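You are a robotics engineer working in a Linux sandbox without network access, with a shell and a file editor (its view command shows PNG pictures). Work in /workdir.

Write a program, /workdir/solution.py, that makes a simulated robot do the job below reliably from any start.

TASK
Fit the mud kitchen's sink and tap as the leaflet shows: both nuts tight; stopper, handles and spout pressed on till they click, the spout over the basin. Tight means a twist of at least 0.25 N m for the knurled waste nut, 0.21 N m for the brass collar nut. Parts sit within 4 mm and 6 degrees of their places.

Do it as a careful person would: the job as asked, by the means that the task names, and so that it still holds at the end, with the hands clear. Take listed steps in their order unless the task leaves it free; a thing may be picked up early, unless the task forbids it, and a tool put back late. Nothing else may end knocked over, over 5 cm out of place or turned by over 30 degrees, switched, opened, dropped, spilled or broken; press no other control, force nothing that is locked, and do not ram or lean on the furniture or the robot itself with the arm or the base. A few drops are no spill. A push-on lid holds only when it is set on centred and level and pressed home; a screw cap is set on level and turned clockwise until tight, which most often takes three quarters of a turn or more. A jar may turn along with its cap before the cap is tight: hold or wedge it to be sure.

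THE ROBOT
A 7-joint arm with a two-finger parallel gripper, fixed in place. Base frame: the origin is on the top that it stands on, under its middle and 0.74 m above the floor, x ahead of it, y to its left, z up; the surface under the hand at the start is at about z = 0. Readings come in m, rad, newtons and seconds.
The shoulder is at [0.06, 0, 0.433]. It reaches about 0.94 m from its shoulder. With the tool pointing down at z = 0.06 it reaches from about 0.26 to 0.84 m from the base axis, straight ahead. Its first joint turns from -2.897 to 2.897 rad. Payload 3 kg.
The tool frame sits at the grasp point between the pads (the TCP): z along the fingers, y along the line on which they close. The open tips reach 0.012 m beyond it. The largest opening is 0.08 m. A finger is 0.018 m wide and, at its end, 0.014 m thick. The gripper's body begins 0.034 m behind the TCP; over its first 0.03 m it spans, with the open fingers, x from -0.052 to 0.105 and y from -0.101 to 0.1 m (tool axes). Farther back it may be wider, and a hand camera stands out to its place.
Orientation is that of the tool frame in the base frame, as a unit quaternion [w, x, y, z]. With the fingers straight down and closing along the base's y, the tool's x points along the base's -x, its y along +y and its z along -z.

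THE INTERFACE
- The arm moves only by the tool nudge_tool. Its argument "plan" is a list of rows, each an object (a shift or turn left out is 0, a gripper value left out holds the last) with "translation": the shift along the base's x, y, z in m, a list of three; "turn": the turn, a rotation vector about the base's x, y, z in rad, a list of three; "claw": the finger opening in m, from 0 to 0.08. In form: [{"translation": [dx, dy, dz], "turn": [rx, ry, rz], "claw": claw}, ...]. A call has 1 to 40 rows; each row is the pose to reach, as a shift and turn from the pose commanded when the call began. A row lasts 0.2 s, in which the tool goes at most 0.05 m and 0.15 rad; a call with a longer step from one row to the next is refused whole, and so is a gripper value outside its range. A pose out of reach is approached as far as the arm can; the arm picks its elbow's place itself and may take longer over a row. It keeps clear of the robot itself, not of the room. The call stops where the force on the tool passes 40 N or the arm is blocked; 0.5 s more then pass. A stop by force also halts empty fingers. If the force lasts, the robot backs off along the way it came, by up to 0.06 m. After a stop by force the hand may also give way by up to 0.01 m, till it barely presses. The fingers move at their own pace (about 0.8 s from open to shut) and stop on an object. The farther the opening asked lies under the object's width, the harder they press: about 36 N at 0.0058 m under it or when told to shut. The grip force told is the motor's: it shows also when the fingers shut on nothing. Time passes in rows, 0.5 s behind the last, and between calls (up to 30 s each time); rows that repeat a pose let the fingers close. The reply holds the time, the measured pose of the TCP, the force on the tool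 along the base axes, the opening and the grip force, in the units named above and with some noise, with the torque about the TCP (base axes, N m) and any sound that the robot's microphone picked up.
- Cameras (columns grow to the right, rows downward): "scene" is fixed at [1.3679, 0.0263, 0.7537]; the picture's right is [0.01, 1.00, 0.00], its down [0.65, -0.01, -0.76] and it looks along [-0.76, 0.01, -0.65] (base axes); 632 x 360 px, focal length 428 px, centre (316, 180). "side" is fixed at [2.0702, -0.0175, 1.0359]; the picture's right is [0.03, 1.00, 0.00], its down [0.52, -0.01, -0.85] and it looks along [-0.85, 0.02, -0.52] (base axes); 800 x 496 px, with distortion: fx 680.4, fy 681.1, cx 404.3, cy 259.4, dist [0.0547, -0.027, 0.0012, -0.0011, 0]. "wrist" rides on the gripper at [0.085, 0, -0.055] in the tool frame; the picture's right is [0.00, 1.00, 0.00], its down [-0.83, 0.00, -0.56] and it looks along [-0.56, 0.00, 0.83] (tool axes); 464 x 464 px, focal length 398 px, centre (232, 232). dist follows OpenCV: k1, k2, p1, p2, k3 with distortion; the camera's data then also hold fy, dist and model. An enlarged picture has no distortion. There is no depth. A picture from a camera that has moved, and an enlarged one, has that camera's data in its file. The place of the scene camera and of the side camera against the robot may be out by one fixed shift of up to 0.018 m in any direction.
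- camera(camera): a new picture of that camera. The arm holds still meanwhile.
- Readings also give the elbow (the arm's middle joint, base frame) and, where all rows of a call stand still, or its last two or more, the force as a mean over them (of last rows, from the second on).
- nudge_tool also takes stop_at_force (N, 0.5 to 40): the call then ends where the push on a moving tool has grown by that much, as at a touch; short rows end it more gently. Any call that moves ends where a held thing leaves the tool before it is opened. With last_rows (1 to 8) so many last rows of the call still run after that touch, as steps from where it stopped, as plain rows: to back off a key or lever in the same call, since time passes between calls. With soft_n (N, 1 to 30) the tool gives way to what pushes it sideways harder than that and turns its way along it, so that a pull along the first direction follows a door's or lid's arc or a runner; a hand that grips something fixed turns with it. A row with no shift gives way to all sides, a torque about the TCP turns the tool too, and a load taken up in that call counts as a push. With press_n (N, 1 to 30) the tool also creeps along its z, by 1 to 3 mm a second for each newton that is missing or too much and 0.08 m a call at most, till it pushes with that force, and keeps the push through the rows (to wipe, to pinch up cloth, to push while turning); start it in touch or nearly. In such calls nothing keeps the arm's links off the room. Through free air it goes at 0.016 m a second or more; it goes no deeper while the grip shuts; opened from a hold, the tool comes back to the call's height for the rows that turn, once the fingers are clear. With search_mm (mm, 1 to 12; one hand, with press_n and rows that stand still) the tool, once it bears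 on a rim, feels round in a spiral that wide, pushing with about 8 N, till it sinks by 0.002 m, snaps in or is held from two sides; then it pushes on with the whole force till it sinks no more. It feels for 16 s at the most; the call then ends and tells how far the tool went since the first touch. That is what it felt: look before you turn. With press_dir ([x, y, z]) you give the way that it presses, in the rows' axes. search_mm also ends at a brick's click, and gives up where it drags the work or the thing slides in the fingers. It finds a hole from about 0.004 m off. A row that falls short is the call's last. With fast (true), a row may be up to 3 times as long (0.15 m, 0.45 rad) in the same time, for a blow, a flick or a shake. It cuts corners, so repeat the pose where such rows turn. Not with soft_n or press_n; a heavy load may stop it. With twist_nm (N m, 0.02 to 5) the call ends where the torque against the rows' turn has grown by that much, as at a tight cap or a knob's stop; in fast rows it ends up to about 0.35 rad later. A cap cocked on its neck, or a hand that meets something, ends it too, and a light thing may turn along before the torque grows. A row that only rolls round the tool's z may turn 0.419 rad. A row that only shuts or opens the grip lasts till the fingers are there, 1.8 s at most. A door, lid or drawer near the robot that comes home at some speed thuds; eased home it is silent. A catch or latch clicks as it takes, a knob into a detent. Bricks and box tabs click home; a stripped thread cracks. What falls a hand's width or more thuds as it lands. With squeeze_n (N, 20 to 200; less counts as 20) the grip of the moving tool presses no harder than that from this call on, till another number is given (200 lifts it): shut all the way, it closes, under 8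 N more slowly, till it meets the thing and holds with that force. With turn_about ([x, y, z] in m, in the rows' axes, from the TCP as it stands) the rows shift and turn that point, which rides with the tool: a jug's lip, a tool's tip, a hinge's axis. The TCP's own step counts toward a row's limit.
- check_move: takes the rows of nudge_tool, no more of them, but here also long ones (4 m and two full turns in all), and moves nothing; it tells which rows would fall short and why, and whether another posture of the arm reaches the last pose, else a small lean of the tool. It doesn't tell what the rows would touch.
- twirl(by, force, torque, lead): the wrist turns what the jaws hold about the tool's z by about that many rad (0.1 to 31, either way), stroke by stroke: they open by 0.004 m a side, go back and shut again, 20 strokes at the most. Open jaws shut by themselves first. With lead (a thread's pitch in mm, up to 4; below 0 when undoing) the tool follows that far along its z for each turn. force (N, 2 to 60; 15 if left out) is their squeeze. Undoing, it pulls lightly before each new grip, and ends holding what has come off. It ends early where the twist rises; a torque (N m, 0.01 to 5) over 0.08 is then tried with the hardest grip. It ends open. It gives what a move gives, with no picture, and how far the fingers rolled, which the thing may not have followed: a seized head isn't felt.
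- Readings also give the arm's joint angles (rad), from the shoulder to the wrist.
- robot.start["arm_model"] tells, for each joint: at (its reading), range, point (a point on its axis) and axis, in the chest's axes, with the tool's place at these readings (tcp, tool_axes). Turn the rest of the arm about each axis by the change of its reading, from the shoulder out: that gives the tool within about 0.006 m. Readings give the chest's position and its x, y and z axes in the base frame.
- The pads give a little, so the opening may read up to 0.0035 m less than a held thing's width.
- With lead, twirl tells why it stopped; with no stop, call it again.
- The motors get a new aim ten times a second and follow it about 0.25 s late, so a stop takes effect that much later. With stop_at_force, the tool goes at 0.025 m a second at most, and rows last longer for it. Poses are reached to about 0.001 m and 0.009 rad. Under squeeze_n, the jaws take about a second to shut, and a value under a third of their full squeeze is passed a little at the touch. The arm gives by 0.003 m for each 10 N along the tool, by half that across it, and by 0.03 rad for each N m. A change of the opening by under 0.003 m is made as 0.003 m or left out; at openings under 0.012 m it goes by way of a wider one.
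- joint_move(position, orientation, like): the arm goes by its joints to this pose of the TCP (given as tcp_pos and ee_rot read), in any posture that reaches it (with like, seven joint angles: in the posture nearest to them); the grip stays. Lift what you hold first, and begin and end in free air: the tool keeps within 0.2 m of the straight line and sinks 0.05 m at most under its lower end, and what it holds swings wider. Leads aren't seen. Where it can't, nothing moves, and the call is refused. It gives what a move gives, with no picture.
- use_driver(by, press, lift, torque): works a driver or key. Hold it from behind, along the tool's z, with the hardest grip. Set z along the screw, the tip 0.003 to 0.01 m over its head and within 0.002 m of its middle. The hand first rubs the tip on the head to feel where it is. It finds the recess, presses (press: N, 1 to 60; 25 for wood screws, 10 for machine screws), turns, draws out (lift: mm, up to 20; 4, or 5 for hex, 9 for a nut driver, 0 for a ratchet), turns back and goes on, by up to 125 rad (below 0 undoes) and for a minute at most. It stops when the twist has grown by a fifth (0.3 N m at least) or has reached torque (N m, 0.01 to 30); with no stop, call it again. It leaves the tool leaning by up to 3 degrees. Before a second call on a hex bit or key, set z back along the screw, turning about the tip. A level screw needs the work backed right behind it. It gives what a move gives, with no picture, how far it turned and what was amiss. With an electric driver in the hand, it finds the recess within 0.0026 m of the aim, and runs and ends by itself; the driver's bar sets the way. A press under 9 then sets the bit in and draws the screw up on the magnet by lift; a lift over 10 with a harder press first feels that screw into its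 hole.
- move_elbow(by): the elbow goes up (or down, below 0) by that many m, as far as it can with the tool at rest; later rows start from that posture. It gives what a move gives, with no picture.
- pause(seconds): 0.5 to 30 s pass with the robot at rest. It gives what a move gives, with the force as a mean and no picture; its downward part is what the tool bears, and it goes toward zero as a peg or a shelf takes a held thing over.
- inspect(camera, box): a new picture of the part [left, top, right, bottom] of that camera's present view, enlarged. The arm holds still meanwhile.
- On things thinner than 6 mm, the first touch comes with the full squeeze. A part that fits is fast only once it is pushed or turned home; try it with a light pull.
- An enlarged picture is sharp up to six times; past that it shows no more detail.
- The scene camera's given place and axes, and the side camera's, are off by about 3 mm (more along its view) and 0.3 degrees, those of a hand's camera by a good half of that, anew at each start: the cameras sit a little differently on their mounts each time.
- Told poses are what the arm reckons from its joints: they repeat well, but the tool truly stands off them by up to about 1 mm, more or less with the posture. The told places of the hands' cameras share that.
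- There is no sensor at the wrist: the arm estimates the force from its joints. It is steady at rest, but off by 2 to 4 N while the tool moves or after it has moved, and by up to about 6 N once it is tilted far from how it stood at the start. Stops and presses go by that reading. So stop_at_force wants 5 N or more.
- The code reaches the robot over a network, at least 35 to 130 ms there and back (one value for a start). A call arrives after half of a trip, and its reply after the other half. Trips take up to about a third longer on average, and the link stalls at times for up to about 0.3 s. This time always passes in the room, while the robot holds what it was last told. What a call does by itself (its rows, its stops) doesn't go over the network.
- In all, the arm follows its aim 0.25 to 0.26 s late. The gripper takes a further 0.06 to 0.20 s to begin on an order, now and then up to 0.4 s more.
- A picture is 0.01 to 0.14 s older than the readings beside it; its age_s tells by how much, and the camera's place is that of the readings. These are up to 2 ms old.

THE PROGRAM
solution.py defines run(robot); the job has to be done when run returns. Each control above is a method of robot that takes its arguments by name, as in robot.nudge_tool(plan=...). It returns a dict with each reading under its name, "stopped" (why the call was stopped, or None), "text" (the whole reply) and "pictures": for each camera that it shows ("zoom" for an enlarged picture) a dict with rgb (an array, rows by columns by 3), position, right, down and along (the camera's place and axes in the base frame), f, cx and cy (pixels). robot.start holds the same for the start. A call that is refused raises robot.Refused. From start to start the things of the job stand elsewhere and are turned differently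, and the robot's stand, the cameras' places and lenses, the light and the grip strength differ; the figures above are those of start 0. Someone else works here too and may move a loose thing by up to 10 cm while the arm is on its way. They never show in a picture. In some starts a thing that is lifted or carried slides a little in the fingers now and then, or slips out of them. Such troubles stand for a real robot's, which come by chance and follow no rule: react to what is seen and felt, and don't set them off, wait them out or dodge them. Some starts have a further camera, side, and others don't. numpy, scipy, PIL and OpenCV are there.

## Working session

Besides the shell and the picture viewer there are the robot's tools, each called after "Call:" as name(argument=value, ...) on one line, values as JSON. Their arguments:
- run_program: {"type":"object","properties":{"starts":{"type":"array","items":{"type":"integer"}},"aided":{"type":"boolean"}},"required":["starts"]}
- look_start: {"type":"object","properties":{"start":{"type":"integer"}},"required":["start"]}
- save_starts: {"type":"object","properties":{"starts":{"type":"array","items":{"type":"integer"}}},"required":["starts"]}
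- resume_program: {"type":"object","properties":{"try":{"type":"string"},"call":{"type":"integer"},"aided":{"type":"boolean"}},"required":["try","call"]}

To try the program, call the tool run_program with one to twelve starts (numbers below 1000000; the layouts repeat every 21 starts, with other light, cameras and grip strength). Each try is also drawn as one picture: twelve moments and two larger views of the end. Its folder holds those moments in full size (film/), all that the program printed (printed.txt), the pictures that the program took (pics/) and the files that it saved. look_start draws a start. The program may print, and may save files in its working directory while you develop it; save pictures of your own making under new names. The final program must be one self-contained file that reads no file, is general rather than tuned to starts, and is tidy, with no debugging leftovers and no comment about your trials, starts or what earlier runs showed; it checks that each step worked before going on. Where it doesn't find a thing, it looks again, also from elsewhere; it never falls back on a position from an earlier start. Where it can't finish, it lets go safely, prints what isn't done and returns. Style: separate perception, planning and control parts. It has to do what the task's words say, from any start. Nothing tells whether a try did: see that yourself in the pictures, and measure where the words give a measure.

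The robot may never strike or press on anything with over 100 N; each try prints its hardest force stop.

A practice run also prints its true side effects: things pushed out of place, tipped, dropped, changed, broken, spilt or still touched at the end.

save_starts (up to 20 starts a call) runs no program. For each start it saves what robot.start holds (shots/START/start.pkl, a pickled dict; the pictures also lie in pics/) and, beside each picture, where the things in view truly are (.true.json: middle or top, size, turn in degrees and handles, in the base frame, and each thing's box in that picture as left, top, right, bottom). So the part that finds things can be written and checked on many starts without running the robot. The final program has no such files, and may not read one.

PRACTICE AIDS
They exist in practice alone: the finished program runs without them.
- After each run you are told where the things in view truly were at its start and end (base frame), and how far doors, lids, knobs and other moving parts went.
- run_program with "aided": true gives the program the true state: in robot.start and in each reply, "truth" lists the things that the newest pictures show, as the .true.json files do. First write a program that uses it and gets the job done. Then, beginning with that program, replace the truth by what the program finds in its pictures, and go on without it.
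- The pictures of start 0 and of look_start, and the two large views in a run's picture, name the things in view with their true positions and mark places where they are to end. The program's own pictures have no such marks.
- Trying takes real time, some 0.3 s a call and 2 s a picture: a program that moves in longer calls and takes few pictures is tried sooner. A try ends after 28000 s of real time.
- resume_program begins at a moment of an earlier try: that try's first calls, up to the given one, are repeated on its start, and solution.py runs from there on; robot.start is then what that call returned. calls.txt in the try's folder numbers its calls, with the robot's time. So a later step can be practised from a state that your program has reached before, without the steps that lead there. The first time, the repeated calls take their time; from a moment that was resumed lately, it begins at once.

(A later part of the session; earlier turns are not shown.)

```bash
cd /workdir && cat src/e_planning.py
```

```text
# ======================================================================================
# Planning
# ======================================================================================

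class Kinematics:
    """The arm's joints, for whole stacks of postures."""

    def __init__(self, start):
        model = start["arm_model"]
        chest = np.array(start["chest position"])
        self.zero, self.limits = np.array(model["at"]), np.array(model["range"])
        self.points, self.axes = np.array(model["point"]) + chest, unit(np.array(model["axis"]))
        self.tool = tool_pose(start)
        self.shoulder = self.points[0]

    def forward(self, joints):
        """The tool's poses, and each joint's axis and a point on it."""
        turn, shift = np.tile(np.eye(3), (len(joints), 1, 1)), np.zeros((len(joints), 3))
        axes, points = [], []
        for axis, point, angle in zip(self.axes, self.points, (joints - self.zero).T):
            axes.append(turn @ axis)
            points.append(turn @ point + shift)
            turn = turn @ Rotation.from_rotvec(np.outer(angle, axis)).as_matrix()
            shift = points[-1] - turn @ point
        frames = np.tile(np.eye(4), (len(joints), 1, 1))
        frames[:, :3, :3], frames[:, :3, 3] = turn, shift
        return frames @ self.tool, np.stack(axes, 1), np.stack(points, 1)

    def azimuth(self, points):
        return np.arctan2(points[..., 1] - self.shoulder[1], points[..., 0] - self.shoulder[0])

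    def correction(self, joints, tools, elbow_free):
        """The least change of the joints that takes them to the tool poses, and the poses' errors."""
        reached, axes, points = self.forward(joints)
        turn = Rotation.from_matrix(tools[:, :3, :3] @ np.swapaxes(reached[:, :3, :3], 1, 2)).as_rotvec()
        error = np.c_[place(tools) - place(reached), turn]
        slopes = np.concatenate([np.cross(axes, place(reached)[:, None] - points), axes], 2)
        slopes[:, 2] *= elbow_free
        step = slopes @ np.linalg.solve(np.swapaxes(slopes, 1, 2) @ slopes + 2e-4 * np.eye(6), error[..., None])
        return step[..., 0] / np.maximum(1, np.abs(step).max(1) / 0.4), np.abs(error).max(1)

    def slack(self, joints):
        """How far each posture stays from the joints' ends."""
        slack = np.minimum(joints - self.limits[:, 0], self.limits[:, 1] - joints)
        return np.minimum(slack.min(1), joints[:, 3] - STRAIGHTEST_ELBOW)

    def solve(self, tools, seed=None):
        """Joints for each tool pose, and their slack (below 0: out of reach).

        They are the ones nearest to the seed, or else the ones with the elbow upright."""
        tools = np.asarray(tools)
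        azimuth = self.azimuth(place(tools) - 0.21 * tools[:, :3, 2])
        middle = self.limits[6].mean() if seed is None else seed[6]
        roll = middle + wrap(azimuth - np.arctan2(-tools[:, 0, 1], tools[:, 1, 1]) - middle)
        joints = np.c_[azimuth, np.tile([0.4, 0, 2.0, 0, 0.8], (len(tools), 1)), roll]
        if seed is not None:
            joints[:] = seed
        for _ in range(30):
            step, error = self.correction(joints, tools, False)
            if error.max() < 1e-4:
                break
            joints += step
        joints[:, 6] = middle + wrap(joints[:, 6] - middle)
        return joints, np.where(error < 5e-4, self.slack(joints), -1.0)

    def follow(self, postures):
        """The joints that the arm takes when it is only told where the tool is in these postures.

        It moves them as little as it can; so the elbow drifts, and a nearly straight wrist may flip over."""
        joints = [postures[0]]
        for tool in self.forward(postures[1:])[0]:
            joints.append(joints[-1] + self.correction(joints[-1][None], tool[None], True)[0][0])
        return np.array(joints)

    def link_balls(self, joints):
        """Middles of balls of LINK_RADIUS that cover the forearm and the wrist."""
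        tools, axes, points = self.forward(joints)
        elbow, wrist, across = points[:, 3], points[:, 5], axes[:, 5]
        balls = [wrist + share * (elbow - wrist) + side * across
                 for share in (0, 0.15, 0.3, 0.45) for side in (-0.005, 0.07)]
        balls += [wrist + share * (elbow - wrist) for share in (0.6, 0.8, 1)]
        balls += [place(tools) - back * tools[:, :3, 2] for back in (0.17, 0.21, 0.24)]
        return np.stack(balls, 1)


def tool_pose(reading):
    w, x, y, z = reading["ee_rot"]
    return pose(reading["tcp_pos"], Rotation.from_quat([x, y, z, w]).as_rotvec())


STRAIGHTEST_ELBOW = 0.54
LINK_RADIUS = 0.06
JOINT_SLACK = 0.06
FAR = 0.08                # clearances beyond this are not told apart
PATH_CLEARANCE = 0.02
HAND_SKIN = np.vstack([solid.skin(10 * MM) for solid in HAND])
NO_LOAD = np.zeros((0, 3))


def hand_skin(opening, load=NO_LOAD):
    return np.vstack([HAND_SKIN, load] + [solid.skin(5 * MM) for solid in finger_solids(opening)])


GRIP_GAP = -0.5 * MM
APPROACH = 0.06           # from this far back the hand looks at a part before it takes it
LIFT = 0.04
HOVER = 0.015             # from this far over its seat a part is lined up
BASIN_WALL = 0.245        # its slope
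BASIN_SAG = 0.087
RAKE = 0.07               # how far a part is dragged out of a tight corner
FINGERTIP = 0.012
ROUGH_LEANS = (0, 0.3, 0.55, 0.7, 0.85)
LEANS = np.array([hand_down((0, 0, 0), 0, pitch, roll) for pitch in np.arange(-0.7, 1.01, 0.1)
                  for roll in (0, -0.25, 0.25, -0.7, 0.7)])


def grips(name):
    """The ways to hold a part from above: a cost and the tool's pose in the part's frame."""
    height = PARTS[name].grip * MM
    leans = (0, 0.2, -0.2, 0.4, -0.4, 0.6, -0.6, 0.8, -0.8)
    around = np.arange(0, 2 * np.pi, np.pi / 12)
    if name == "basin":
        return [(4 * abs(lean), level((0, 0, 0), turn) @ hand_down((0.0766, 0, height), -side * np.pi / 2, lean,
                                                                   side * BASIN_WALL))
                for turn in around for side in (-1, 1) for lean in leans[:5]]
    if name == "spout":
        riser = [(3 * abs(lean), hand_down((0.002, 0, height), yaw, lean * np.cos(yaw)))
                 for yaw in (0, np.pi) for lean in leans if lean >= 0]
        return riser + [(1.5 + abs(lean) + abs(roll), hand_down((0.048, 0, 0.1075), yaw, lean, roll))
                        for yaw in (0, np.pi) for lean in leans[:7] for roll in leans]
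    yaws = (0, np.pi) if name in PLATES else around[3::6] if "handle" in name else around
    shifts = {"gasket": (0, 0.05, -0.05, 0.06, -0.06, 0.07, -0.07), "bridge": (0, 0.03, -0.03)}.get(name, (0,))
    return top_grips(name, yaws, shifts, leans)


def tip_depth(lean):
    """How far the fingers' lowest edge is under the TCP when the hand leans."""
    return FINGERTIP * np.cos(lean) + 0.0095 * abs(np.sin(lean))


def top_grips(name, yaws, shifts, leans):
    height = PARTS[name].grip * MM
    highest = SHAPES[name].skin()[:, 2].max() + FINGERTIP - 3.5 * MM
    rises = [0] + [rise for rise in (0.0035, 0.007) if height + rise <= highest]
    return [(3 * abs(lean) + 10 * abs(shift) + 300 * rise,
             hand_down((shift, 0, height + rise + tip_depth(lean) - FINGERTIP), yaw, lean))
            for yaw, shift, lean, rise in itertools.product(yaws, shifts, leans, rises)]


def skewed_grips(name):
    """A plate in a tight corner can be taken askew."""
    yaws = [yaw + skew for yaw in (0, np.pi) for skew in (-0.3, -0.15, 0.15, 0.3) if name in PLATES]
    return top_grips(name, yaws, np.arange(-0.06, 0.061, 0.01), (0, 0.1, -0.1, 0.2, -0.2, 0.4, -0.4, 0.6, -0.6))


def settled(name, grip):
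    """The grip once the part has been lifted: the basin sags, and a plate turns square to the fingers."""
    if name == "basin":
        return grip @ pose(turn=(np.sign(place(grip) @ grip[:3, 1]) * BASIN_SAG, 0, 0))
    if name in PLATES and abs(grip[1, 1]) > 0.9:
        return moved(grip, pose(place(grip)), (0, 0, 0, 0, 0, np.arctan(grip[0, 1] / grip[1, 1])))
    return grip


def side_grips(name):
    """The ways to hold a part that has fallen over, from all round each line that it can be pinched on."""
    height = SHAPES[name].top
    plate = [pose((x, y, height / 2), turn) for x in (-0.029, 0.029)
             for y, turn in ((0, (0, 0, 0)), (-0.009, np.pi / 2 * EX), (0.009, np.pi / 2 * EX))]
    cross = [level(z * UP, yaw) for z in (0.006, 0.02) for yaw in (np.pi / 4, -np.pi / 4)]
    pinches = {"basin": [], "gasket": plate, "bridge": plate, "red handle": cross, "blue handle": cross,
               "stopper": [pose(0.0095 * UP)],
               "spout": [level((x, 0, z), np.pi / 2) for x, z in ((0, 0.01), (0, 0.052), (0, 0.07), (0.085, 0.075))]
               + [pose((x, 0, 0.1075), np.pi / 2 * EX) for x in (0.04, 0.06)]}
    return [(50 * back + 30 * abs(pinch[0, 3]),
             pinch @ level((0, 0, 0), turn) @ pose(turn=lean * EY) @ pose(-back * UP))
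            for pinch in pinches.get(name, [pose(height / 2 * UP)]) for turn in (0, np.pi)
            for lean in np.arange(0, 2 * np.pi, np.pi / 18) for back in (0.001, 0.005, 0.008)]


def rough_grips(name, frame):
    """Level grips on a small part from every side, however it lies. They only serve to move it."""
    middle, radius = carry(frame, SHAPES[name].ball[0][None])[0], SHAPES[name].ball[1]
    floor = carry(frame, SHAPES[name].skin(4 * MM))[:, 2].min()
    return [(10 + lean + 100 * (rise + back), inv(frame) @ hand_down(
        middle - back * heading(yaw) + max(rise, floor + 1.3 * MM + tip_depth(lean) - middle[2]) * UP, yaw, lean))
        for yaw in np.arange(0, 2 * np.pi, np.pi / 12) for lean in ROUGH_LEANS
        for rise, back in ((0.003, 0), (0.009, 0), (0.003, 0.004), (0.003, 0.008)) if radius < 0.035]


def is_upright(name, grip):
    """Whether the tool stands on the part's axis and holds it well, as it must for turning or pressing it."""
    return (tilt_of(grip) < 0.05 and apart(place(grip), 0) < (5 if name == "spout" else 2.5) * MM
            and grip[2, 3] / MM < PARTS[name].grip + 3)


def unrest(name, frames):
    """The angle between the poses and the way that the part should be set down: the spout flat, the others upright."""
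    up = frames[..., 2, 1 if name == "spout" else 2]
    return np.arccos(np.clip(np.abs(up) if name == "spout" or SHAPES[name].reversible else up, -1, 1))


def ways_to_set_down(name, grip):
    """For a part in that grip: the cost, and the tool's pose over the origin, for each lean of the hand.

    The part comes as near to the table as the hand lets it."""
    load = carry(inv(grip), SHAPES[name].skin())
    part_low = carry(LEANS, load)[..., 2].min(1)
    hand_low = carry(LEANS, hand_skin(PARTS[name].opening * MM))[..., 2].min(1)
    fall = (part_low - hand_low + 2 * MM).clip(0)
    costs = unrest(name, LEANS @ inv(grip)) + 30 * fall + 0.1 * np.arccos(-LEANS[:, 2, 2]) ** 2
    tools = LEANS.copy()
    tools[:, :3, 3] = -carry(LEANS, load).mean(1) * (1, 1, 0) + np.outer(fall - part_low, UP)
    return costs, tools


def headroom(tool, solids):
    """How far the hand can go down before its body meets one of the solids."""
    depths = np.arange(0, FAR, 0.5 * MM)
    free = distance_to(solids, carry(tool, HAND_SKIN) - depths[:, None, None] * UP, MM).min(1) > 0
    return depths[np.argmin(np.r_[free[:-1], False])]


def hops(postures):
    """The indices that cut a route into short pieces, each of them straight in the joints."""
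    bends = 1 + np.flatnonzero(np.abs(np.diff(postures, 2, axis=0)).max(1) > 1e-6)
    corners = [0, *bends, len(postures) - 1]
    return [round(index) for first, last in zip(corners, corners[1:])
            for index in np.linspace(first, last, 2 + (last - first) // 16)[1:]]


class Planner:
    def __init__(self, start):
        self.arm = Kinematics(start)
        self.shunned = []         # tool poses that the hand did not get to

    def clearance(self, joints, skin, solids):
        """For each posture, the gap between the solids and the hand's skin or the arm."""
        hand = distance_to([*solids, *ROBOT_STAND], carry(self.arm.forward(joints)[0], skin), FAR).min(1)
        return np.minimum(hand, self.link_clearance(joints, solids))

    def link_clearance(self, joints, solids):
        return distance_to([*solids, TABLE], self.arm.link_balls(joints), FAR + LINK_RADIUS).min(1) - LINK_RADIUS

    def is_followed(self, postures, solids):
        """Whether the arm keeps near enough to the postures when it is led by the tool."""
        joints = self.arm.follow(postures)
        return (np.abs(joints - postures).max() < 0.9 and self.arm.slack(joints).min() > 0
                and self.link_clearance(joints, solids).min() > 0.01)

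    def via(self, end, height):
        """Joints that hold the tool at the height, as nearly over its place at the end's joints as they can."""
        tool = self.arm.forward(end[None])[0][0]
        outward = heading(self.arm.azimuth(place(tool)))
        rise = max(0, height - tool[2, 3]) * UP
        shifts = np.arange(-0.24, 0.25, 0.02)
        tools = np.array([shifted(tool, rise + shift * outward) for shift in shifts])
        margins = np.array([0.1, 0.1, 0.1, 0.15, 0.3, 0.15, 0.3])
        low, high = self.arm.limits[:, 0] + margins, self.arm.limits[:, 1] - margins
        low[3] = STRAIGHTEST_ELBOW + margins[3]
        joints = self.arm.solve(tools, end)[0].clip(low, high)
        missed = norm(place(self.arm.forward(joints)[0]) - place(tools), axis=1)
        return joints[np.argmin(np.abs(shifts) + 10 * missed)]

    def route(self, start, posture, goal, skin, solids):
        """Postures from start to goal, with their clearances, over the lowest way that is free."""
        last, slack = self.arm.solve([goal])
        if slack[0] < 0:
            raise Trouble("a place is out of reach")
        ends = np.vstack([self.arm.solve([start], posture)[0], last])
        gaps = self.clearance(ends, skin, solids)
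        lowest = min(start[2, 3], goal[2, 3])
        best = None
        for height in [None] + list(np.arange(lowest + 0.03, 0.52, 0.035)):
            stations = ends if height is None else [ends[0], *(self.via(end, height) for end in ends), ends[1]]
            joints = np.vstack([np.linspace(a, b, 2 + int(np.abs(b - a).max() / 0.03))[:-1]
                                for a, b in zip(stations, stations[1:])] + [ends[1]])
            points = place(self.arm.forward(joints)[0])
            gap = self.clearance(joints, skin, solids)
            needed = np.min([g - MM + 0.15 * norm(points - place(end), axis=1)
                             for g, end in zip(gaps, (start, goal))], axis=0).clip(max=PATH_CLEARANCE)
            spare = (gap - needed).min()
            if best is None or spare > best[0]:
                best = spare, joints, gap
            if spare >= 0:
                break
        spare, joints, gap = best
        if spare < 0 and gap.min() < min(5 * MM, gaps.min() - MM):
            raise Trouble("no way is free")
        return joints, gap

    def choose(self, options, skin, solids, gap, accept=lambda index: True):
        """The index of the best of the options (cost, tool poses) that is in reach, clear of
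        the solids by the gap and accepted; None if there is none."""
        if not options:
            return None
        counts = np.cumsum([0] + [len(tools) for _, tools in options])
        joints, slack = self.arm.solve([tool for _, tools in options for tool in tools])
        slack = np.minimum.reduceat(slack, counts[:-1])
        twist = np.maximum.reduceat(np.abs(joints[:, 4]), counts[:-1])
        costs = np.array([cost for cost, _ in options]) + 2 * ramp(slack, 0.3, 0) ** 2 + 1.5 * ramp(twist, 1.1, 1.7)
        best, lowest = None, np.inf
        for index in np.argsort(costs):
            if slack[index] >= JOINT_SLACK and costs[index] < lowest:
                least = self.clearance(joints[counts[index]:counts[index + 1]], skin, solids).min()
                cost = costs[index] + ramp(least, gap + 0.015, gap)
                if least >= gap and cost < lowest and accept(index):
                    best, lowest = index, cost
        return best

    def effort(self, start, tools):
        """A small cost for the way that the joints have to go."""
        joints = self.arm.solve([start, *tools])[0]
        return 0.1 * np.abs(joints[1:] - joints[0]).max(1)

    def nearest(self, start, tools, skin, solids):
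        """Of like tool poses, the one that suits the arm best."""
        best = self.choose([(effort, [tool]) for effort, tool in zip(self.effort(start, tools), tools)], skin, solids, 0)
        if best is None:
            raise Trouble("a place is out of reach")
        return tools[best]

    def viewpoint(self, start, mount, target, distance, solids, screens, bearing=None, slant=0.0):
        """A tool pose whose camera looks at the target from the distance: if it can, along the
        bearing and slanted that much from straight down."""
        tools, costs = [], []
        camera_tilt = tilt_of(mount)
        for yaw in np.arange(0, 2 * np.pi, np.pi / 8) + (bearing or 0.0):
            for lean in slant + np.array([0, -0.2, 0.2, -0.4, 0.4]):
                tool = hand_down((0, 0, 0), yaw, camera_tilt - lean)
                camera = tool @ mount
                tools.append(shifted(tool, target - distance * camera[:3, 2] - place(camera)))
                costs.append(3 * abs(lean - slant) + (0 if bearing is None else 1.5 * abs(wrap(yaw - bearing))))
        costs = costs + self.effort(start, tools)

        def in_sight(index):
            sight = np.linspace(target, place(tools[index] @ mount), 40)[10:]
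            return distance_to(screens + ROBOT_STAND, sight, 0.01).min() >= 0.01

        best = self.choose([(c, [t]) for c, t in zip(costs, tools)], hand_skin(0.08), solids, PATH_CLEARANCE, in_sight)
        if best is None:
            raise Trouble("no viewpoint is in reach")
        return tools[best]

    def failures_at(self, tool):
        return sum(norm(place(tool) - place(other)) < 0.015 and norm(turn_between(tool, other)) < 0.3
                   for other in self.shunned)

    def grip(self, start, scene, name, choices, accept):
        """The best of the grips (cost, tool pose in the part's frame) that takes the part where it lies
        and is accepted; None if there is none."""
        frame, opening = scene.parts[name], PARTS[name].opening * MM
        skin = hand_skin(opening)
        choices = [(cost, grip) for cost, grip in choices if carry(frame @ grip, skin)[:, 2].min() > GRIP_GAP]
        tools = [frame @ grip for _, grip in choices]
        options = [(cost + effort + 4 * self.failures_at(tool),
                    [tool, tool @ pose(-APPROACH * UP), shifted(tool, LIFT * UP)])
                   for (cost, _), effort, tool in zip(choices, self.effort(start, tools), tools)]
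        solids = [solid for solid in scene.solids(name) if solid is not TABLE]
        best = self.choose(options, skin, solids, GRIP_GAP, lambda index: accept(tools[index], choices[index][1]))
        return None if best is None else choices[best][1]

    def grip_to_fix(self, start, scene, name):
        choices = [(cost, grip) for cost, grip in grips(name) if is_upright(name, grip)]
        return self.grip(start, scene, name, choices, lambda tool, grip: True)

    def grip_to_set_on(self, start, scene, name):
        def reaches_seat(tool, grip):
            return self.seat(tool, scene, name, settled(name, grip)) is not None

        def turns_freely(tool, grip):
            skin = carry(shifted(tool, 5 * MM * UP) @ inv(settled(name, grip)), SHAPES[name].skin())
            return distance_to(scene.solids(name), skin, 0.01).min() > 3 * MM and reaches_seat(tool, grip)

        if scene.parts[name][2, 2] < np.cos(0.5):
            choices = self.fallen_grips(scene, name) if name in ("basin", "spout") else []
            return self.grip(start, scene, name, choices, reaches_seat)
        grip = self.grip(start, scene, name, grips(name), reaches_seat)
        return self.grip(start, scene, name, skewed_grips(name), turns_freely) if grip is None else grip

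    def grip_to_set_down(self, start, scene, name):
        choices = [(cost + 5 * ways_to_set_down(name, grip)[0].min(), grip)
                   for cost, grip in self.fallen_grips(scene, name)]
        return self.grip(start, scene, name, choices,
                         lambda tool, grip: self.rest(tool, scene, name, grip) is not None)

    @staticmethod
    def fallen_grips(scene, name):
        """The grips that come from above, close about level and keep the open hand off the part."""
        frame, skin = scene.parts[name], SHAPES[name].skin(4 * MM)
        hand = HAND + finger_solids(PARTS[name].opening * MM)
        choices = side_grips(name) + rough_grips(name, frame) or grips(name)
        return [(cost + 0.3 * tilt_of(frame @ grip) ** 2, grip) for cost, grip in choices
                if (frame @ grip)[2, 2] < -np.cos(1.1) and abs((frame @ grip)[2, 1]) < 0.6
                and distance_to(hand, carry(inv(grip), skin), 0.01).min() > 2 * MM]

    def rest(self, start, scene, name, grip):
        """The tool's pose that sets the held part down on a free spot of the table; None if there is none."""
        costs, tools = ways_to_set_down(name, grip)
        solids, radius = [solid for solid in scene.solids(name) if solid is not TABLE], SHAPES[name].ball[1]
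        points = np.mean(list(itertools.combinations_with_replacement(scene.bare_spots, 2)), 1)
        rooms = distance_to(solids, points, 0.2)
        awkwardness = 2 * np.abs(apart(points, self.arm.shoulder) - 0.55) + 2 * ramp(rooms, radius + 0.06, radius)
        options = []
        for awkward, point in sorted(zip(awkwardness + (rooms < radius), points), key=lambda pair: pair[0])[:8]:
            for index in np.argsort(costs)[[0, 1, 3, 7, 15, 31]]:
                for turn in np.arange(-np.pi, np.pi, np.pi / 4):
                    tool = level(point, self.arm.azimuth(point) + turn) @ tools[index]
                    options.append((5 * costs[index] + awkward + 0.3 * abs(np.sin(turn)),
                                    [tool, tool @ pose(-0.05 * UP), shifted(tool, LIFT * UP)]))
        skin = hand_skin(PARTS[name].opening * MM, carry(inv(grip), SHAPES[name].skin()))
        best = self.choose(options, skin, solids, 0.012)
        return None if best is None else options[best][1][0]

    def rake(self, start, scene, name):
        """Where the shut fingers bear on a part that cannot be gripped, and the shift by which they
        drag it into the open; None if there is no such way."""
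        skin = carry(scene.parts[name], SHAPES[name].skin(3 * MM))
        aside = apart(skin, skin.mean(0))
        core = skin[aside < aside.min() + 6 * MM]
        top = np.r_[core.mean(0)[:2], core[:, 2].max()]
        floor = np.r_[top[:2], skin[:, 2].min() - 4 * MM]
        solids = [solid for solid in scene.solids(name) if solid is not TABLE]
        options = []
        for way in RAKE * heading(np.arange(0, 2 * np.pi, np.pi / 6)):
            rooms = distance_to(solids, skin + 5 * MM * UP + np.linspace(0, way, 8)[:, None], FAR).min(1)
            borne = distance_to(scene.solids(name), floor + way, FAR) <= 0
            if rooms.min() > min(rooms[0], 0) - MM and borne and scene.in_bounds((top + way)[None])[0]:
                cost = 4 * ramp(rooms[-1], FAR, 0) + 8 * abs(apart(top + way, self.arm.shoulder) - 0.55)
                tools = [(lean, hand_down(top + tip_depth(lean) * UP, yaw, lean))
                         for yaw in np.arange(0, 2 * np.pi, np.pi / 8) for lean in ROUGH_LEANS]
                options += [(cost + lean, [tool, shifted(tool, way), shifted(tool, LIFT * UP)]) for lean, tool in tools]
        best = self.choose(options, hand_skin(0), solids, 2 * MM)
        return None if best is None else options[best][1][:2]

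    def seat(self, start, scene, name, grip):
        """Of the part's like poses on its seat, the one that suits the arm best; None if none does."""
        turns = np.arange(0, 2 * np.pi - 0.01, SHAPES[name].period or np.pi / 8)
        cant = pose(turn=PARTS[name].cant * unit(np.cross(place(grip), UP)))
        seats = [scene.seat(name, PARTS[name].set_on) @ level((0, 0, 0), turn) @ cant for turn in turns]
        return self.best_seat(start, scene, name, grip, seats, 0)

    def best_seat(self, start, scene, name, grip, seats, gap):
        part = PARTS[name]
        rise = (part.over - part.set_on) * MM + HOVER
        efforts = self.effort(start, [seat @ grip for seat in seats])
        options = [(effort, [shifted(seat @ grip, height * UP) for height in (0.004, rise)])
                   for effort, seat in zip(efforts, seats)]
        opening = part.width if name == "basin" else part.opening
        best = self.choose(options, hand_skin(opening * MM), scene.solids(name), gap)
        return None if best is None else seats[best]
```

```bash
cd /workdir && sh dev/t.sh 057_start18 seal | head -120; cat dev/t.sh dev/ev.sh dev/mk.sh dev/build.sh
```

```text
===== seal
 63 4 t125 [348.9 -350.6 269.6] F [-0.1, 1.2, -0.4] w 0.065 
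 64 12 t128 [281.1 -636.4 87.9] F [0.1, 0.9, 0.2] w 0.065 
* 66 seal sup 0.84 col 0.91 [282.3 -636. 15.4] d [0.8 1. 0. ] r [0. 0. 0.]
 67 3 t131 [281.8 -635.6 68.3] F [0.1, 1.7, -2.0] w 0.065 
 68 9 {'saf': 10} t133 [282.5 -635.6 28. ] F [1.2, 3.1, 0.7] w 0.065 
* 70 seal sup 0.83 col 0.97 [283.2 -635.5 15.4] d [0.9 0.4 0. ] r [0. 0. 0.]
 71 4 t136 [282.4 -635.5 28.1] F [1.2, 3.1, 0.8] w 0.0435 
 72 6 t138 [282.1 -635.7 67.9] F [0.6, 0.5, 0.1] w 0.0435 
* 74 seal sup 0.80 col 0.83 [281.4 -636.5 54. ] d [-1.6 -0.8 -1.1] r [0.016 0.006 -2.62 ]
 75 23 t146 [434.1 -348.1 133.2] F [0.8, 2.3, -0.7] w 0.043  heard: thud
 76 3 t147 [433.5 -347.8 80.1] F [1.9, 1.5, -0.5] w 0.043 
# the seal is not in the fingers; trying again
 79 8 {'saf': 28} t150 [433.4 -348. 120.3] F [0.3, 0.8, 0.6] w 0.043 
 80 2 t151 [418.3 -356. 140.2] F [1.7, -0.4, -1.3] w 0.043 
 81 1 t152 [407.3 -359.5 155.5] F [1.4, 2.0, -0.7] w 0.08 
* 83 seal sup 0.00 col 0.00 [435.4 -347.9 33.6] d [2.5 1. -10.7] r [0.001 0.001 0. ]
 84 7 t156 [461. -322. 357.5] F [1.7, 1.4, 0.0] w 0.08 
 87 21 t162 [391. -392.8 263.9] F [1.9, 1.8, 0.4] w 0.08 
 88 14 t166 [326.5 -446.8 234.4] F [0.7, 2.3, -1.5] w 0.08 
 89 joint 0 t167 [326.4 -446.4 234.5] F [0.8, 2.8, 0.7] w 0.08 
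 92 16 t172 [287. -425.3 234.5] F [0.4, 1.5, -1.1] w 0.08 
 95 17 t178 [283.1 -469.7 234.3] F [0.6, 1.3, -1.8] w 0.08 
 96 joint 0 t179 [283. -470. 234.8] F [0.3, 0.6, -1.9] w 0.08 
* 98 stray seal 0.03 mid [298. -449.3 109.1] tilt 76 true [350.0, -801.0, 22.0] tilt 91
 99 21 t196 [501.5 -120. 173.1] F [2.1, 1.0, 0.3] w 0.08 
 100 5 t198 [499.7 -42.9 161.3] F [0.9, 0.2, -1.0] w 0.08 
 103 19 t204 [458.1 -62.3 162.3] F [1.2, 1.3, 0.8] w 0.08 
 106 20 t209 [491.3 -91.5 162.1] F [0.4, 0.6, -0.4] w 0.08 
 107 joint 0 t211 [492.2 -92.1 161.9] F [-0.1, 1.6, -0.3] w 0.08 
* 109 stray seal 0.43 mid [556.7 -134.9 117.9] tilt 111 true [350.0, -801.0, 22.0] tilt 91
 110 26 t228 [369.1 -643.5 356.6] F [0.9, 1.7, -0.1] w 0.08 
 111 joint 0 t230 [367.9 -643.6 356.2] F [0.8, 1.9, -0.7] w 0.08 
 114 21 t236 [357.8 -733.5 245.5] F [2.4, 0.8, -0.3] w 0.08 
 115 20 t241 [326.5 -792.8 140. ] F [1.4, 2.4, -2.3] w 0.08 
 118 21 t247 [330. -754.3 131.3] F [0.4, 0.7, -0.5] w 0.08 
 121 22 t253 [359.7 -780.7 139.4] F [1.8, 3.0, -0.5] w 0.08 
* 123 stray seal 0.84 mid [350.1 -800.6 22.4] tilt 91 true [350.0, -801.0, 22.0] tilt 91
 124 4 t272 [359.6 -780.7 139.4] F [1.7, 2.9, -0.4] w 0.065 
 125 6 t274 [340.2 -781.9 94. ] F [2.4, 1.4, -3.9] w 0.065 
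 126 3 t275 [340.2 -763.1 77.9] F [2.4, 1.2, -2.3] w 0.065 
* 128 seal sup 0.74 col 0.49 [352.3 -801.1 22.5] d [0. -0. -0.2] r [-0.001 0. -0. ]
 129 3 t278 [343.4 -776.2 63.1] F [2.5, -0.9, -1.6] w 0.065 
 130 9 {'saf': 10} t280 [349.4 -799.2 35. ] F [2.3, 0.8, -1.7] w 0.065  the forearm leant on something, up to 16 N STOP 9: the arm was block
 131 8 t282 [340.5 -763.5 77.2] F [2.6, 0.7, -2.8] w 0.065  the forearm leant on something, up to 8 N
 132 1 t286 [340.4 -763.2 77.8] F [2.1, 0.4, -1.9] w 0.065 
* 134 seal sup 0.80 col 0.48 [352. -801. 22.5] d [-0. -0. 0.3] r [0.013 -0. 0. ]
 135 2 t288 [341.8 -775.5 63. ] F [2.5, 1.6, -1.8] w 0.065 
 136 8 {'saf': 10} t291 [349.5 -798.8 35.6] F [2.1, 2.9, -2.4] w 0.065  the forearm leant on something, up to 31 N STOP 8: the arm was block
 137 7 t293 [339.2 -764.1 77.5] F [3.3, 1.3, -1.9] w 0.065  the forearm leant on something, up to 6 N
 138 1 t296 [339.8 -763. 78.2] F [2.3, 0.9, -1.6] w 0.065 
* 140 seal sup 0.80 col 0.48 [352.1 -801. 22.5] d [0. -0. -0.1] r [-0.004 0. -0. ]
 141 3 t298 [343.5 -776.2 62.7] F [1.7, 1.3, -1.7] w 0.065 
 142 8 {'saf': 10} t301 [351.1 -799.5 35.2] F [2.1, 0.7, -1.7] w 0.065  the forearm leant on something, up to 17 N STOP 8: the arm was block
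 143 8 t303 [339.1 -763.1 77. ] F [1.8, 1.8, -3.3] w 0.065  the forearm leant on something, up to 4 N
 144 1 t306 [340.8 -763.6 77.4] F [1.3, 1.9, -2.4] w 0.065 
* 146 seal sup 0.87 col 0.41 [352. -800.7 22.5] d [-0. 0.3 0.2] r [-0.009 0. -0. ]
 147 2 t309 [344.2 -776. 63.2] F [2.2, 0.0, -1.3] w 0.065 
 148 9 {'saf': 10} t311 [350. -799.9 35.1] F [2.9, 0.3, -1.7] w 0.065  the forearm leant on something, up to 15 N STOP 9: the arm was blocke
 149 8 t314 [341.1 -762.1 77. ] F [1.8, 1.0, -2.3] w 0.065  the forearm leant on something, up to 11 N
# the fingers do not get at the seal; trying again
 150 9 {'saf': 28} t316 [340.7 -761.7 117. ] F [1.6, 0.9, -1.5] w 0.065 
 151 9 t318 [350. -761.5 356.1] F [0.5, -0.1, -2.6] w 0.08 
 154 22 t325 [329.7 -783.4 251.6] F [2.6, 0.2, -2.1] w 0.08 
 155 23 t330 [326.5 -786.8 149.4] F [1.6, 0.7, -2.7] w 0.08 
 156 3 t331 [327.6 -785.9 139.7] F [2.0, 1.2, -1.5] w 0.08 
 159 21 t337 [332.2 -748.6 131.5] F [0.3, 2.5, -1.7] w 0.08 
 162 21 t344 [360. -774.3 140.2] F [2.1, 1.4, -0.3] w 0.08 
* 164 stray seal 0.82 mid [350.1 -800.4 22.8] tilt 92 true [350.0, -801.0, 22.0] tilt 91
 165 4 t364 [360. -774. 139.9] F [1.4, 1.8, -0.3] w 0.065 
 166 6 t366 [340.4 -777.5 91.4] F [2.5, 0.3, -1.9] w 0.065 
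 167 3 t367 [339.9 -763.2 77.6] F [1.0, 0.2, -2.5] w 0.065 
* 169 seal sup 0.77 col 0.48 [352.2 -800.9 22.9] d [0. -0.1 -0.1] r [-0.007 -0. -0. ]
 170 3 t370 [343.2 -775.3 62.4] F [3.0, 1.2, -2.3] w 0.065 
 171 9 {'saf': 10} t372 [350.8 -801.5 35.8] F [2.6, 1.1, -2.1] w 0.065  the forearm leant on something, up to 31 N hardest press of base, tr
* 173 seal sup 0.76 col 0.60 [354.2 -800.3 22.9] d [0.1 1.1 -1.9] r [-0.003 0. -0. ]
 174 2 t375 [352.2 -800. 32.6] F [3.1, 1.8, 0.2] w 0.065  hardest press of base, trunk or arm so far: 36 N
 175 4 t376 [352.2 -800. 32.4] F [3.3, 1.8, -0.2] w 0.043  hardest press of base, trunk or arm so far: 36 N
 176 6 t378 [352. -799. 72.1] F [1.7, 1.0, -1.5] w 0.043  hardest press of base, trunk or arm so far: 36 N
 177 40 t387 [388.3 -738.9 61.7] F [2.1, 0.8, -0.3] w 0.043  hardest press of base, trunk or arm so far: 36 N
 178 32 t394 [440.4 -650. 66.8] F [2.2, 2.1, -1.0] w 0.043  hardest press of base, trunk or arm so far: 36 N
 179 14 {'saf': 7} t397 [440.8 -650. 26. ] F [1.2, 2.8, -0.8] w 0.043  hardest press of base, trunk or arm so far: 36 N
* 179 set down seal 0.9941 0.2626 [0.444 -0.655 0.019 1. ]
 180 4 t399 [440.9 -649.8 28. ] F [0.4, 2.3, -0.7] w 0.065  hardest press of base, trunk or arm so far: 36 N
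 181 11 {'saf': 15} t402 [427.9 -651.6 76.7] F [1.1, 1.2, -1.2] w 0.065  hardest press of base, trunk or arm so far: 36 N
 182 20 t406 [473. -627.7 356.5] F [1.9, 1.9, -1.2] w 0.08  hardest press of base, trunk or arm so far: 36 N
 185 22 t413 [420.3 -720.6 212.8] F [1.8, 2.3, -0.8] w 0.08  hardest press of base, trunk or arm so far: 36 N
 186 16 t417 [323. -795.3 139.7] F [1.5, 1.1, -1.4] w 0.08  hardest press of base, trunk or arm so far: 36 N
 189 21 t423 [328.3 -757.7 131.5] F [1.5, 1.5, -0.6] w 0.08  hardest press of base, trunk or arm so far: 36 N
 192 21 t429 [354.6 -783.7 140.3] F [1.2, 1.7, -1.5] w 0.08  hardest press of base, trunk or arm so far: 36 N
* 194 stray seal 0.82 mid [350.3 -800.3 22.9] tilt 89 true [350.0, -801.0, 22.0] tilt 91
 195 4 t448 [354.6 -783.5 139.9] F [1.2, 1.8, -1.4] w 0.065  hardest press of base, trunk or arm so far: 36 N
 196 6 t450 [338.8 -784.5 97.2] F [1.8, 1.2, -0.6] w 0.065  hardest press of base, trunk or arm so far: 36 N
 197 4 t452 [340.5 -762.5 76.9] F [1.1, 1.7, -2.1] w 0.065  hardest press of base, trunk or arm so far: 36 N
* 199 seal sup 0.80 col 0.48 [351.9 -801. 23. ] d [-0. -0.3 0.3] r [-0.004 0. -0. ]
 200 3 t454 [343.3 -776.1 62.6] F [2.0, 1.5, -1.2] w 0.065  hardest press of base, trunk or arm so far: 36 N
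 201 8 {'saf': 10} t457 [349.8 -800.4 31.9] F [2.4, 0.3, -1.7] w 0.065  the forearm leant on something, up to 4 N hardest press of base, tru
* 203 seal sup 0.80 col 0.51 [354.1 -800.3 23. ] d [0. 1.1 -2. ] r [0.002 -0. 0. ]
 204 1 t459 [352.7 -799.9 31.6] F [2.9, -0.2, -1.9] w 0.065  hardest press of base, trunk or arm so far: 36 N
 205 4 t460 [352.9 -799.8 31.5] F [3.6, 0.9, -1.6] w 0.043  hardest press of base, trunk or arm so far: 36 N
 206 6 t462 [352.5 -800. 71.6] F [3.0, 0.3, -1.5] w 0.043  hardest press of base, trunk or arm so far: 36 N
 207 40 t471 [387.4 -740.9 61.6] F [2.1, 1.8, -2.2] w 0.043  hardest press of base, trunk or arm so far: 36 N
 208 32 t478 [441. -649.9 66.3] F [1.1, 0.7, -0.7] w 0.043  hardest press of base, trunk or arm so far: 36 N
 209 14 {'saf': 7} t482 [440.9 -650. 25.5] F [1.3, 2.3, -1.0] w 0.043  hardest press of base, trunk or arm so far: 36 N
* 209 set down seal 1.0026 0.2633 [0.444 -0.655 0.019 1. ]
 210 4 t483 [440.8 -649.6 27.9] F [1.6, 2.6, -0.4] w 0.065  hardest press of base, trunk or arm so far: 36 N
 211 11 {'saf': 15} t486 [427.8 -651.4 76.4] F [0.6, 1.3, -0.8] w 0.065  hardest press of base, trunk or arm so far: 36 N
 212 21 t491 [473.3 -627.6 355.9] F [1.7, 2.8, -0.9] w 0.08  hardest press of base, trunk or arm so far: 36 N
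 215 21 t497 [422.4 -715.9 218.2] F [0.7, 1.1, -0.9] w 0.08  hardest press of base, trunk or arm so far: 36 N
 216 18 t501 [320.8 -795.1 140. ] F [2.1, 0.9, -1.5] w 0.08  hardest press of base, trunk or arm so far: 36 N
 219 21 t507 [326.8 -757.9 130.9] F [1.1, 1.8, -1.4] w 0.08  hardest press of base, trunk or arm so far: 36 N
 222 22 t514 [354.6 -784. 139.4] F [0.8, 0.8, -2.0] w 0.08  hardest press of base, trunk or arm so far: 36 N
* 224 stray seal 0.86 mid [350.1 -800.6 22.3] tilt 89 true [350.0, -801.0, 22.0] tilt 91
 225 4 t533 [354.6 -784. 139.5] F [1.0, 1.0, -2.0] w 0.065  hardest press of base, trunk or arm so far: 36 N
 226 6 t535 [340.4 -781.4 93.4] F [1.1, 1.8, -1.1] w 0.065  hardest press of base, trunk or arm so far: 36 N
 227 3 t536 [341.1 -763.4 77.3] F [3.4, 1.4, -2.6] w 0.065  hardest press of base, trunk or arm so far: 36 N
* 229 seal sup 0.82 col 0.46 [351.9 -801.1 22.4] d [-0. -0.2 0.2] r [0.003 0. 0. ]
 230 3 t539 [343.4 -776.1 62.5] F [3.3, 0.6, -1.6] w 0.065  hardest press of base, trunk or arm so far: 36 N
 231 8 {'saf': 10} t541 [349.6 -801.6 31.9] F [2.5, 0.8, -1.9] w 0.065  the forearm leant on something, up to 6 N hardest press of base, tru
* 233 seal sup 0.82 col 0.59 [354.1 -800.5 22.4] d [0. 1.1 -2.1] r [-0.012 -0. -0. ]
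cd /workdir; sed -n "/===== ${2:-gasket}/,/===== ${3:-zzz}/p" runs/$1/say.txt | sed 's/  */ /g; s/\[ /[/g; s/confirm //; s/array//g; s/stopped in row/STOP/; s/the force on the tool changed by as much as was asked; the commanded.*//; s/q3.*q5 [-0-9.]*//; s/(the readings are from after.*//; s/stop_at_force/saf/; s/nudge //' | cut -c1-140 | grep -v -e File -e '~~~'
cd /workdir; for d in runs/$1_start${2:-*}; do echo "---- $d"; awk '/=====/{p=$2$3} /^#|^EV|stray|set down|Error|press_dir|limit at|blocked/{print p": "$0}' $d/say.txt | sed 's/  */ /g; s/\[ /[/g; s/q3.*q5 [-0-9.]*//; s/; trying again//; s/; the commanded.*//; s/(the readings.*//; s/stop_at_force/saf/; s/the force on the tool passed its//; s/stopped in //g' | grep -v -e 'is fitted' -e '# dropped' -e 'not in the fingers' | cut -c1-150; done
cd /workdir; sh dev/build.sh; cat dev/prog.py dev/harness.py dev/$1.py > solution.py; python -c "import ast;ast.parse(open('solution.py').read())"
cd /workdir; cat src/[a-z]_*.py > dev/prog.py
```

```bash
cd /workdir && ls runs/057_start18 runs/057_start18/film runs/057_start18/pics | head -80; cat dev/ov.py; grep -n "^ *13[0-9] \|^ *171 " runs/057_start18/say.txt | cut -c1-400
```

```text
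runs/057_start18:
calls.pkl
calls.txt
film
film.png
notes.pkl
pics
printed.txt
say.txt
solution.py

runs/057_start18/film:
00_0s.png
01_36s.png
02_103s.png
03_162s.png
04_254s.png
05_364s.png
06_507s.png
07_701s.png
08_916s.png
09_1129s.png
10_1322s.png
11_1499s.png

runs/057_start18/pics:
000_scene.json
000_scene.png
000_side.json
000_side.png
000_wrist.json
000_wrist.png
006_wrist.json
006_wrist.png
010_wrist.json
010_wrist.png
015_wrist.json
015_wrist.png
019_wrist.json
019_wrist.png
022_wrist.json
022_wrist.png
026_wrist.json
026_wrist.png
030_wrist.json
030_wrist.png
033_wrist.json
033_wrist.png
037_wrist.json
037_wrist.png
042_wrist.json
042_wrist.png
049_wrist.json
049_wrist.png
053_wrist.json
053_wrist.png
058_wrist.json
058_wrist.png
063_wrist.json
063_wrist.png
077_wrist.json
077_wrist.png
082_wrist.json
082_wrist.png
086_wrist.json
086_wrist.png
091_wrist.json
091_wrist.png
096_wrist.json
096_wrist.png
102_wrist.json
102_wrist.png
105_wrist.json
105_wrist.png
111_wrist.json
111_wrist.png
115_wrist.json
115_wrist.png
119_wrist.json
119_wrist.png
"""ov.py run start call[:name][:z] ... : overlays of the noted fits"""
from util import *
import os
r,n=int(sys.argv[1]),int(sys.argv[2]); N=pickle.load(open(f'/workdir/runs/{r:03d}_start{n}/notes.pkl','rb'))
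Vs={v.n:v for v in views(r,n)}; ims=[]
for a in sys.argv[3:]:
    zoom=a.endswith('z'); raw=a.startswith('r'); c=int(a.strip('zr')); v=Vs[c]; items=[]
    for e in N:
        if e[0]==c and e[1]!='calib':
            v.camera=e[3][-1]; items.append((WORKTOP if e[1]=='worktop' else SHAPES[e[1]],e[2]))
    crop=(v.project(spot(items[0][1],z=items[0][0].top/2)),120) if zoom and items else None
    im=overlay(v,[] if raw else items,1,crop); cv2.putText(im,a,(5,20),0,0.6,(255,0,255),2); ims.append(im)
sheet(ims,min(4,len(ims)),0.85 if len(ims)>3 else 1)
97:   130 nudge 9 {'stop_at_force': 10} t280 [ 349.4 -799.2   35. ] F [2.3, 0.8, -1.7] w 0.065 q3 0.20 q5 -0.68 the forearm leant on something, up to 16 N stopped in row 9: the arm was blocked (forearm on something outside); the commanded pose is now the measured one
98:   131 nudge 8  t282 [ 340.5 -763.5   77.2] F [2.6, 0.7, -2.8] w 0.065 q3 -0.05 q5 -0.80 the forearm leant on something, up to 8 N
99:   132 nudge 1  t286 [ 340.4 -763.2   77.8] F [2.1, 0.4, -1.9] w 0.065 q3 -0.05 q5 -0.80
101:   135 nudge 2  t288 [ 341.8 -775.5   63. ] F [2.5, 1.6, -1.8] w 0.065 q3 0.04 q5 -0.79
102:   136 nudge 8 {'stop_at_force': 10} t291 [ 349.5 -798.8   35.6] F [2.1, 2.9, -2.4] w 0.065 q3 0.23 q5 -0.70 the forearm leant on something, up to 31 N stopped in row 8: the arm was blocked (forearm on something outside); the commanded pose is now the measured one
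103:   137 nudge 7  t293 [ 339.2 -764.1   77.5] F [3.3, 1.3, -1.9] w 0.065 q3 -0.02 q5 -0.82 the forearm leant on something, up to 6 N
104:   138 nudge 1  t296 [ 339.8 -763.    78.2] F [2.3, 0.9, -1.6] w 0.065 q3 -0.06 q5 -0.81
128:   171 nudge 9 {'stop_at_force': 10} t372 [ 350.8 -801.5   35.8] F [2.6, 1.1, -2.1] w 0.065 q3 0.21 q5 -0.65 the forearm leant on something, up to 31 N hardest press of base, trunk or arm so far: 31 N
```

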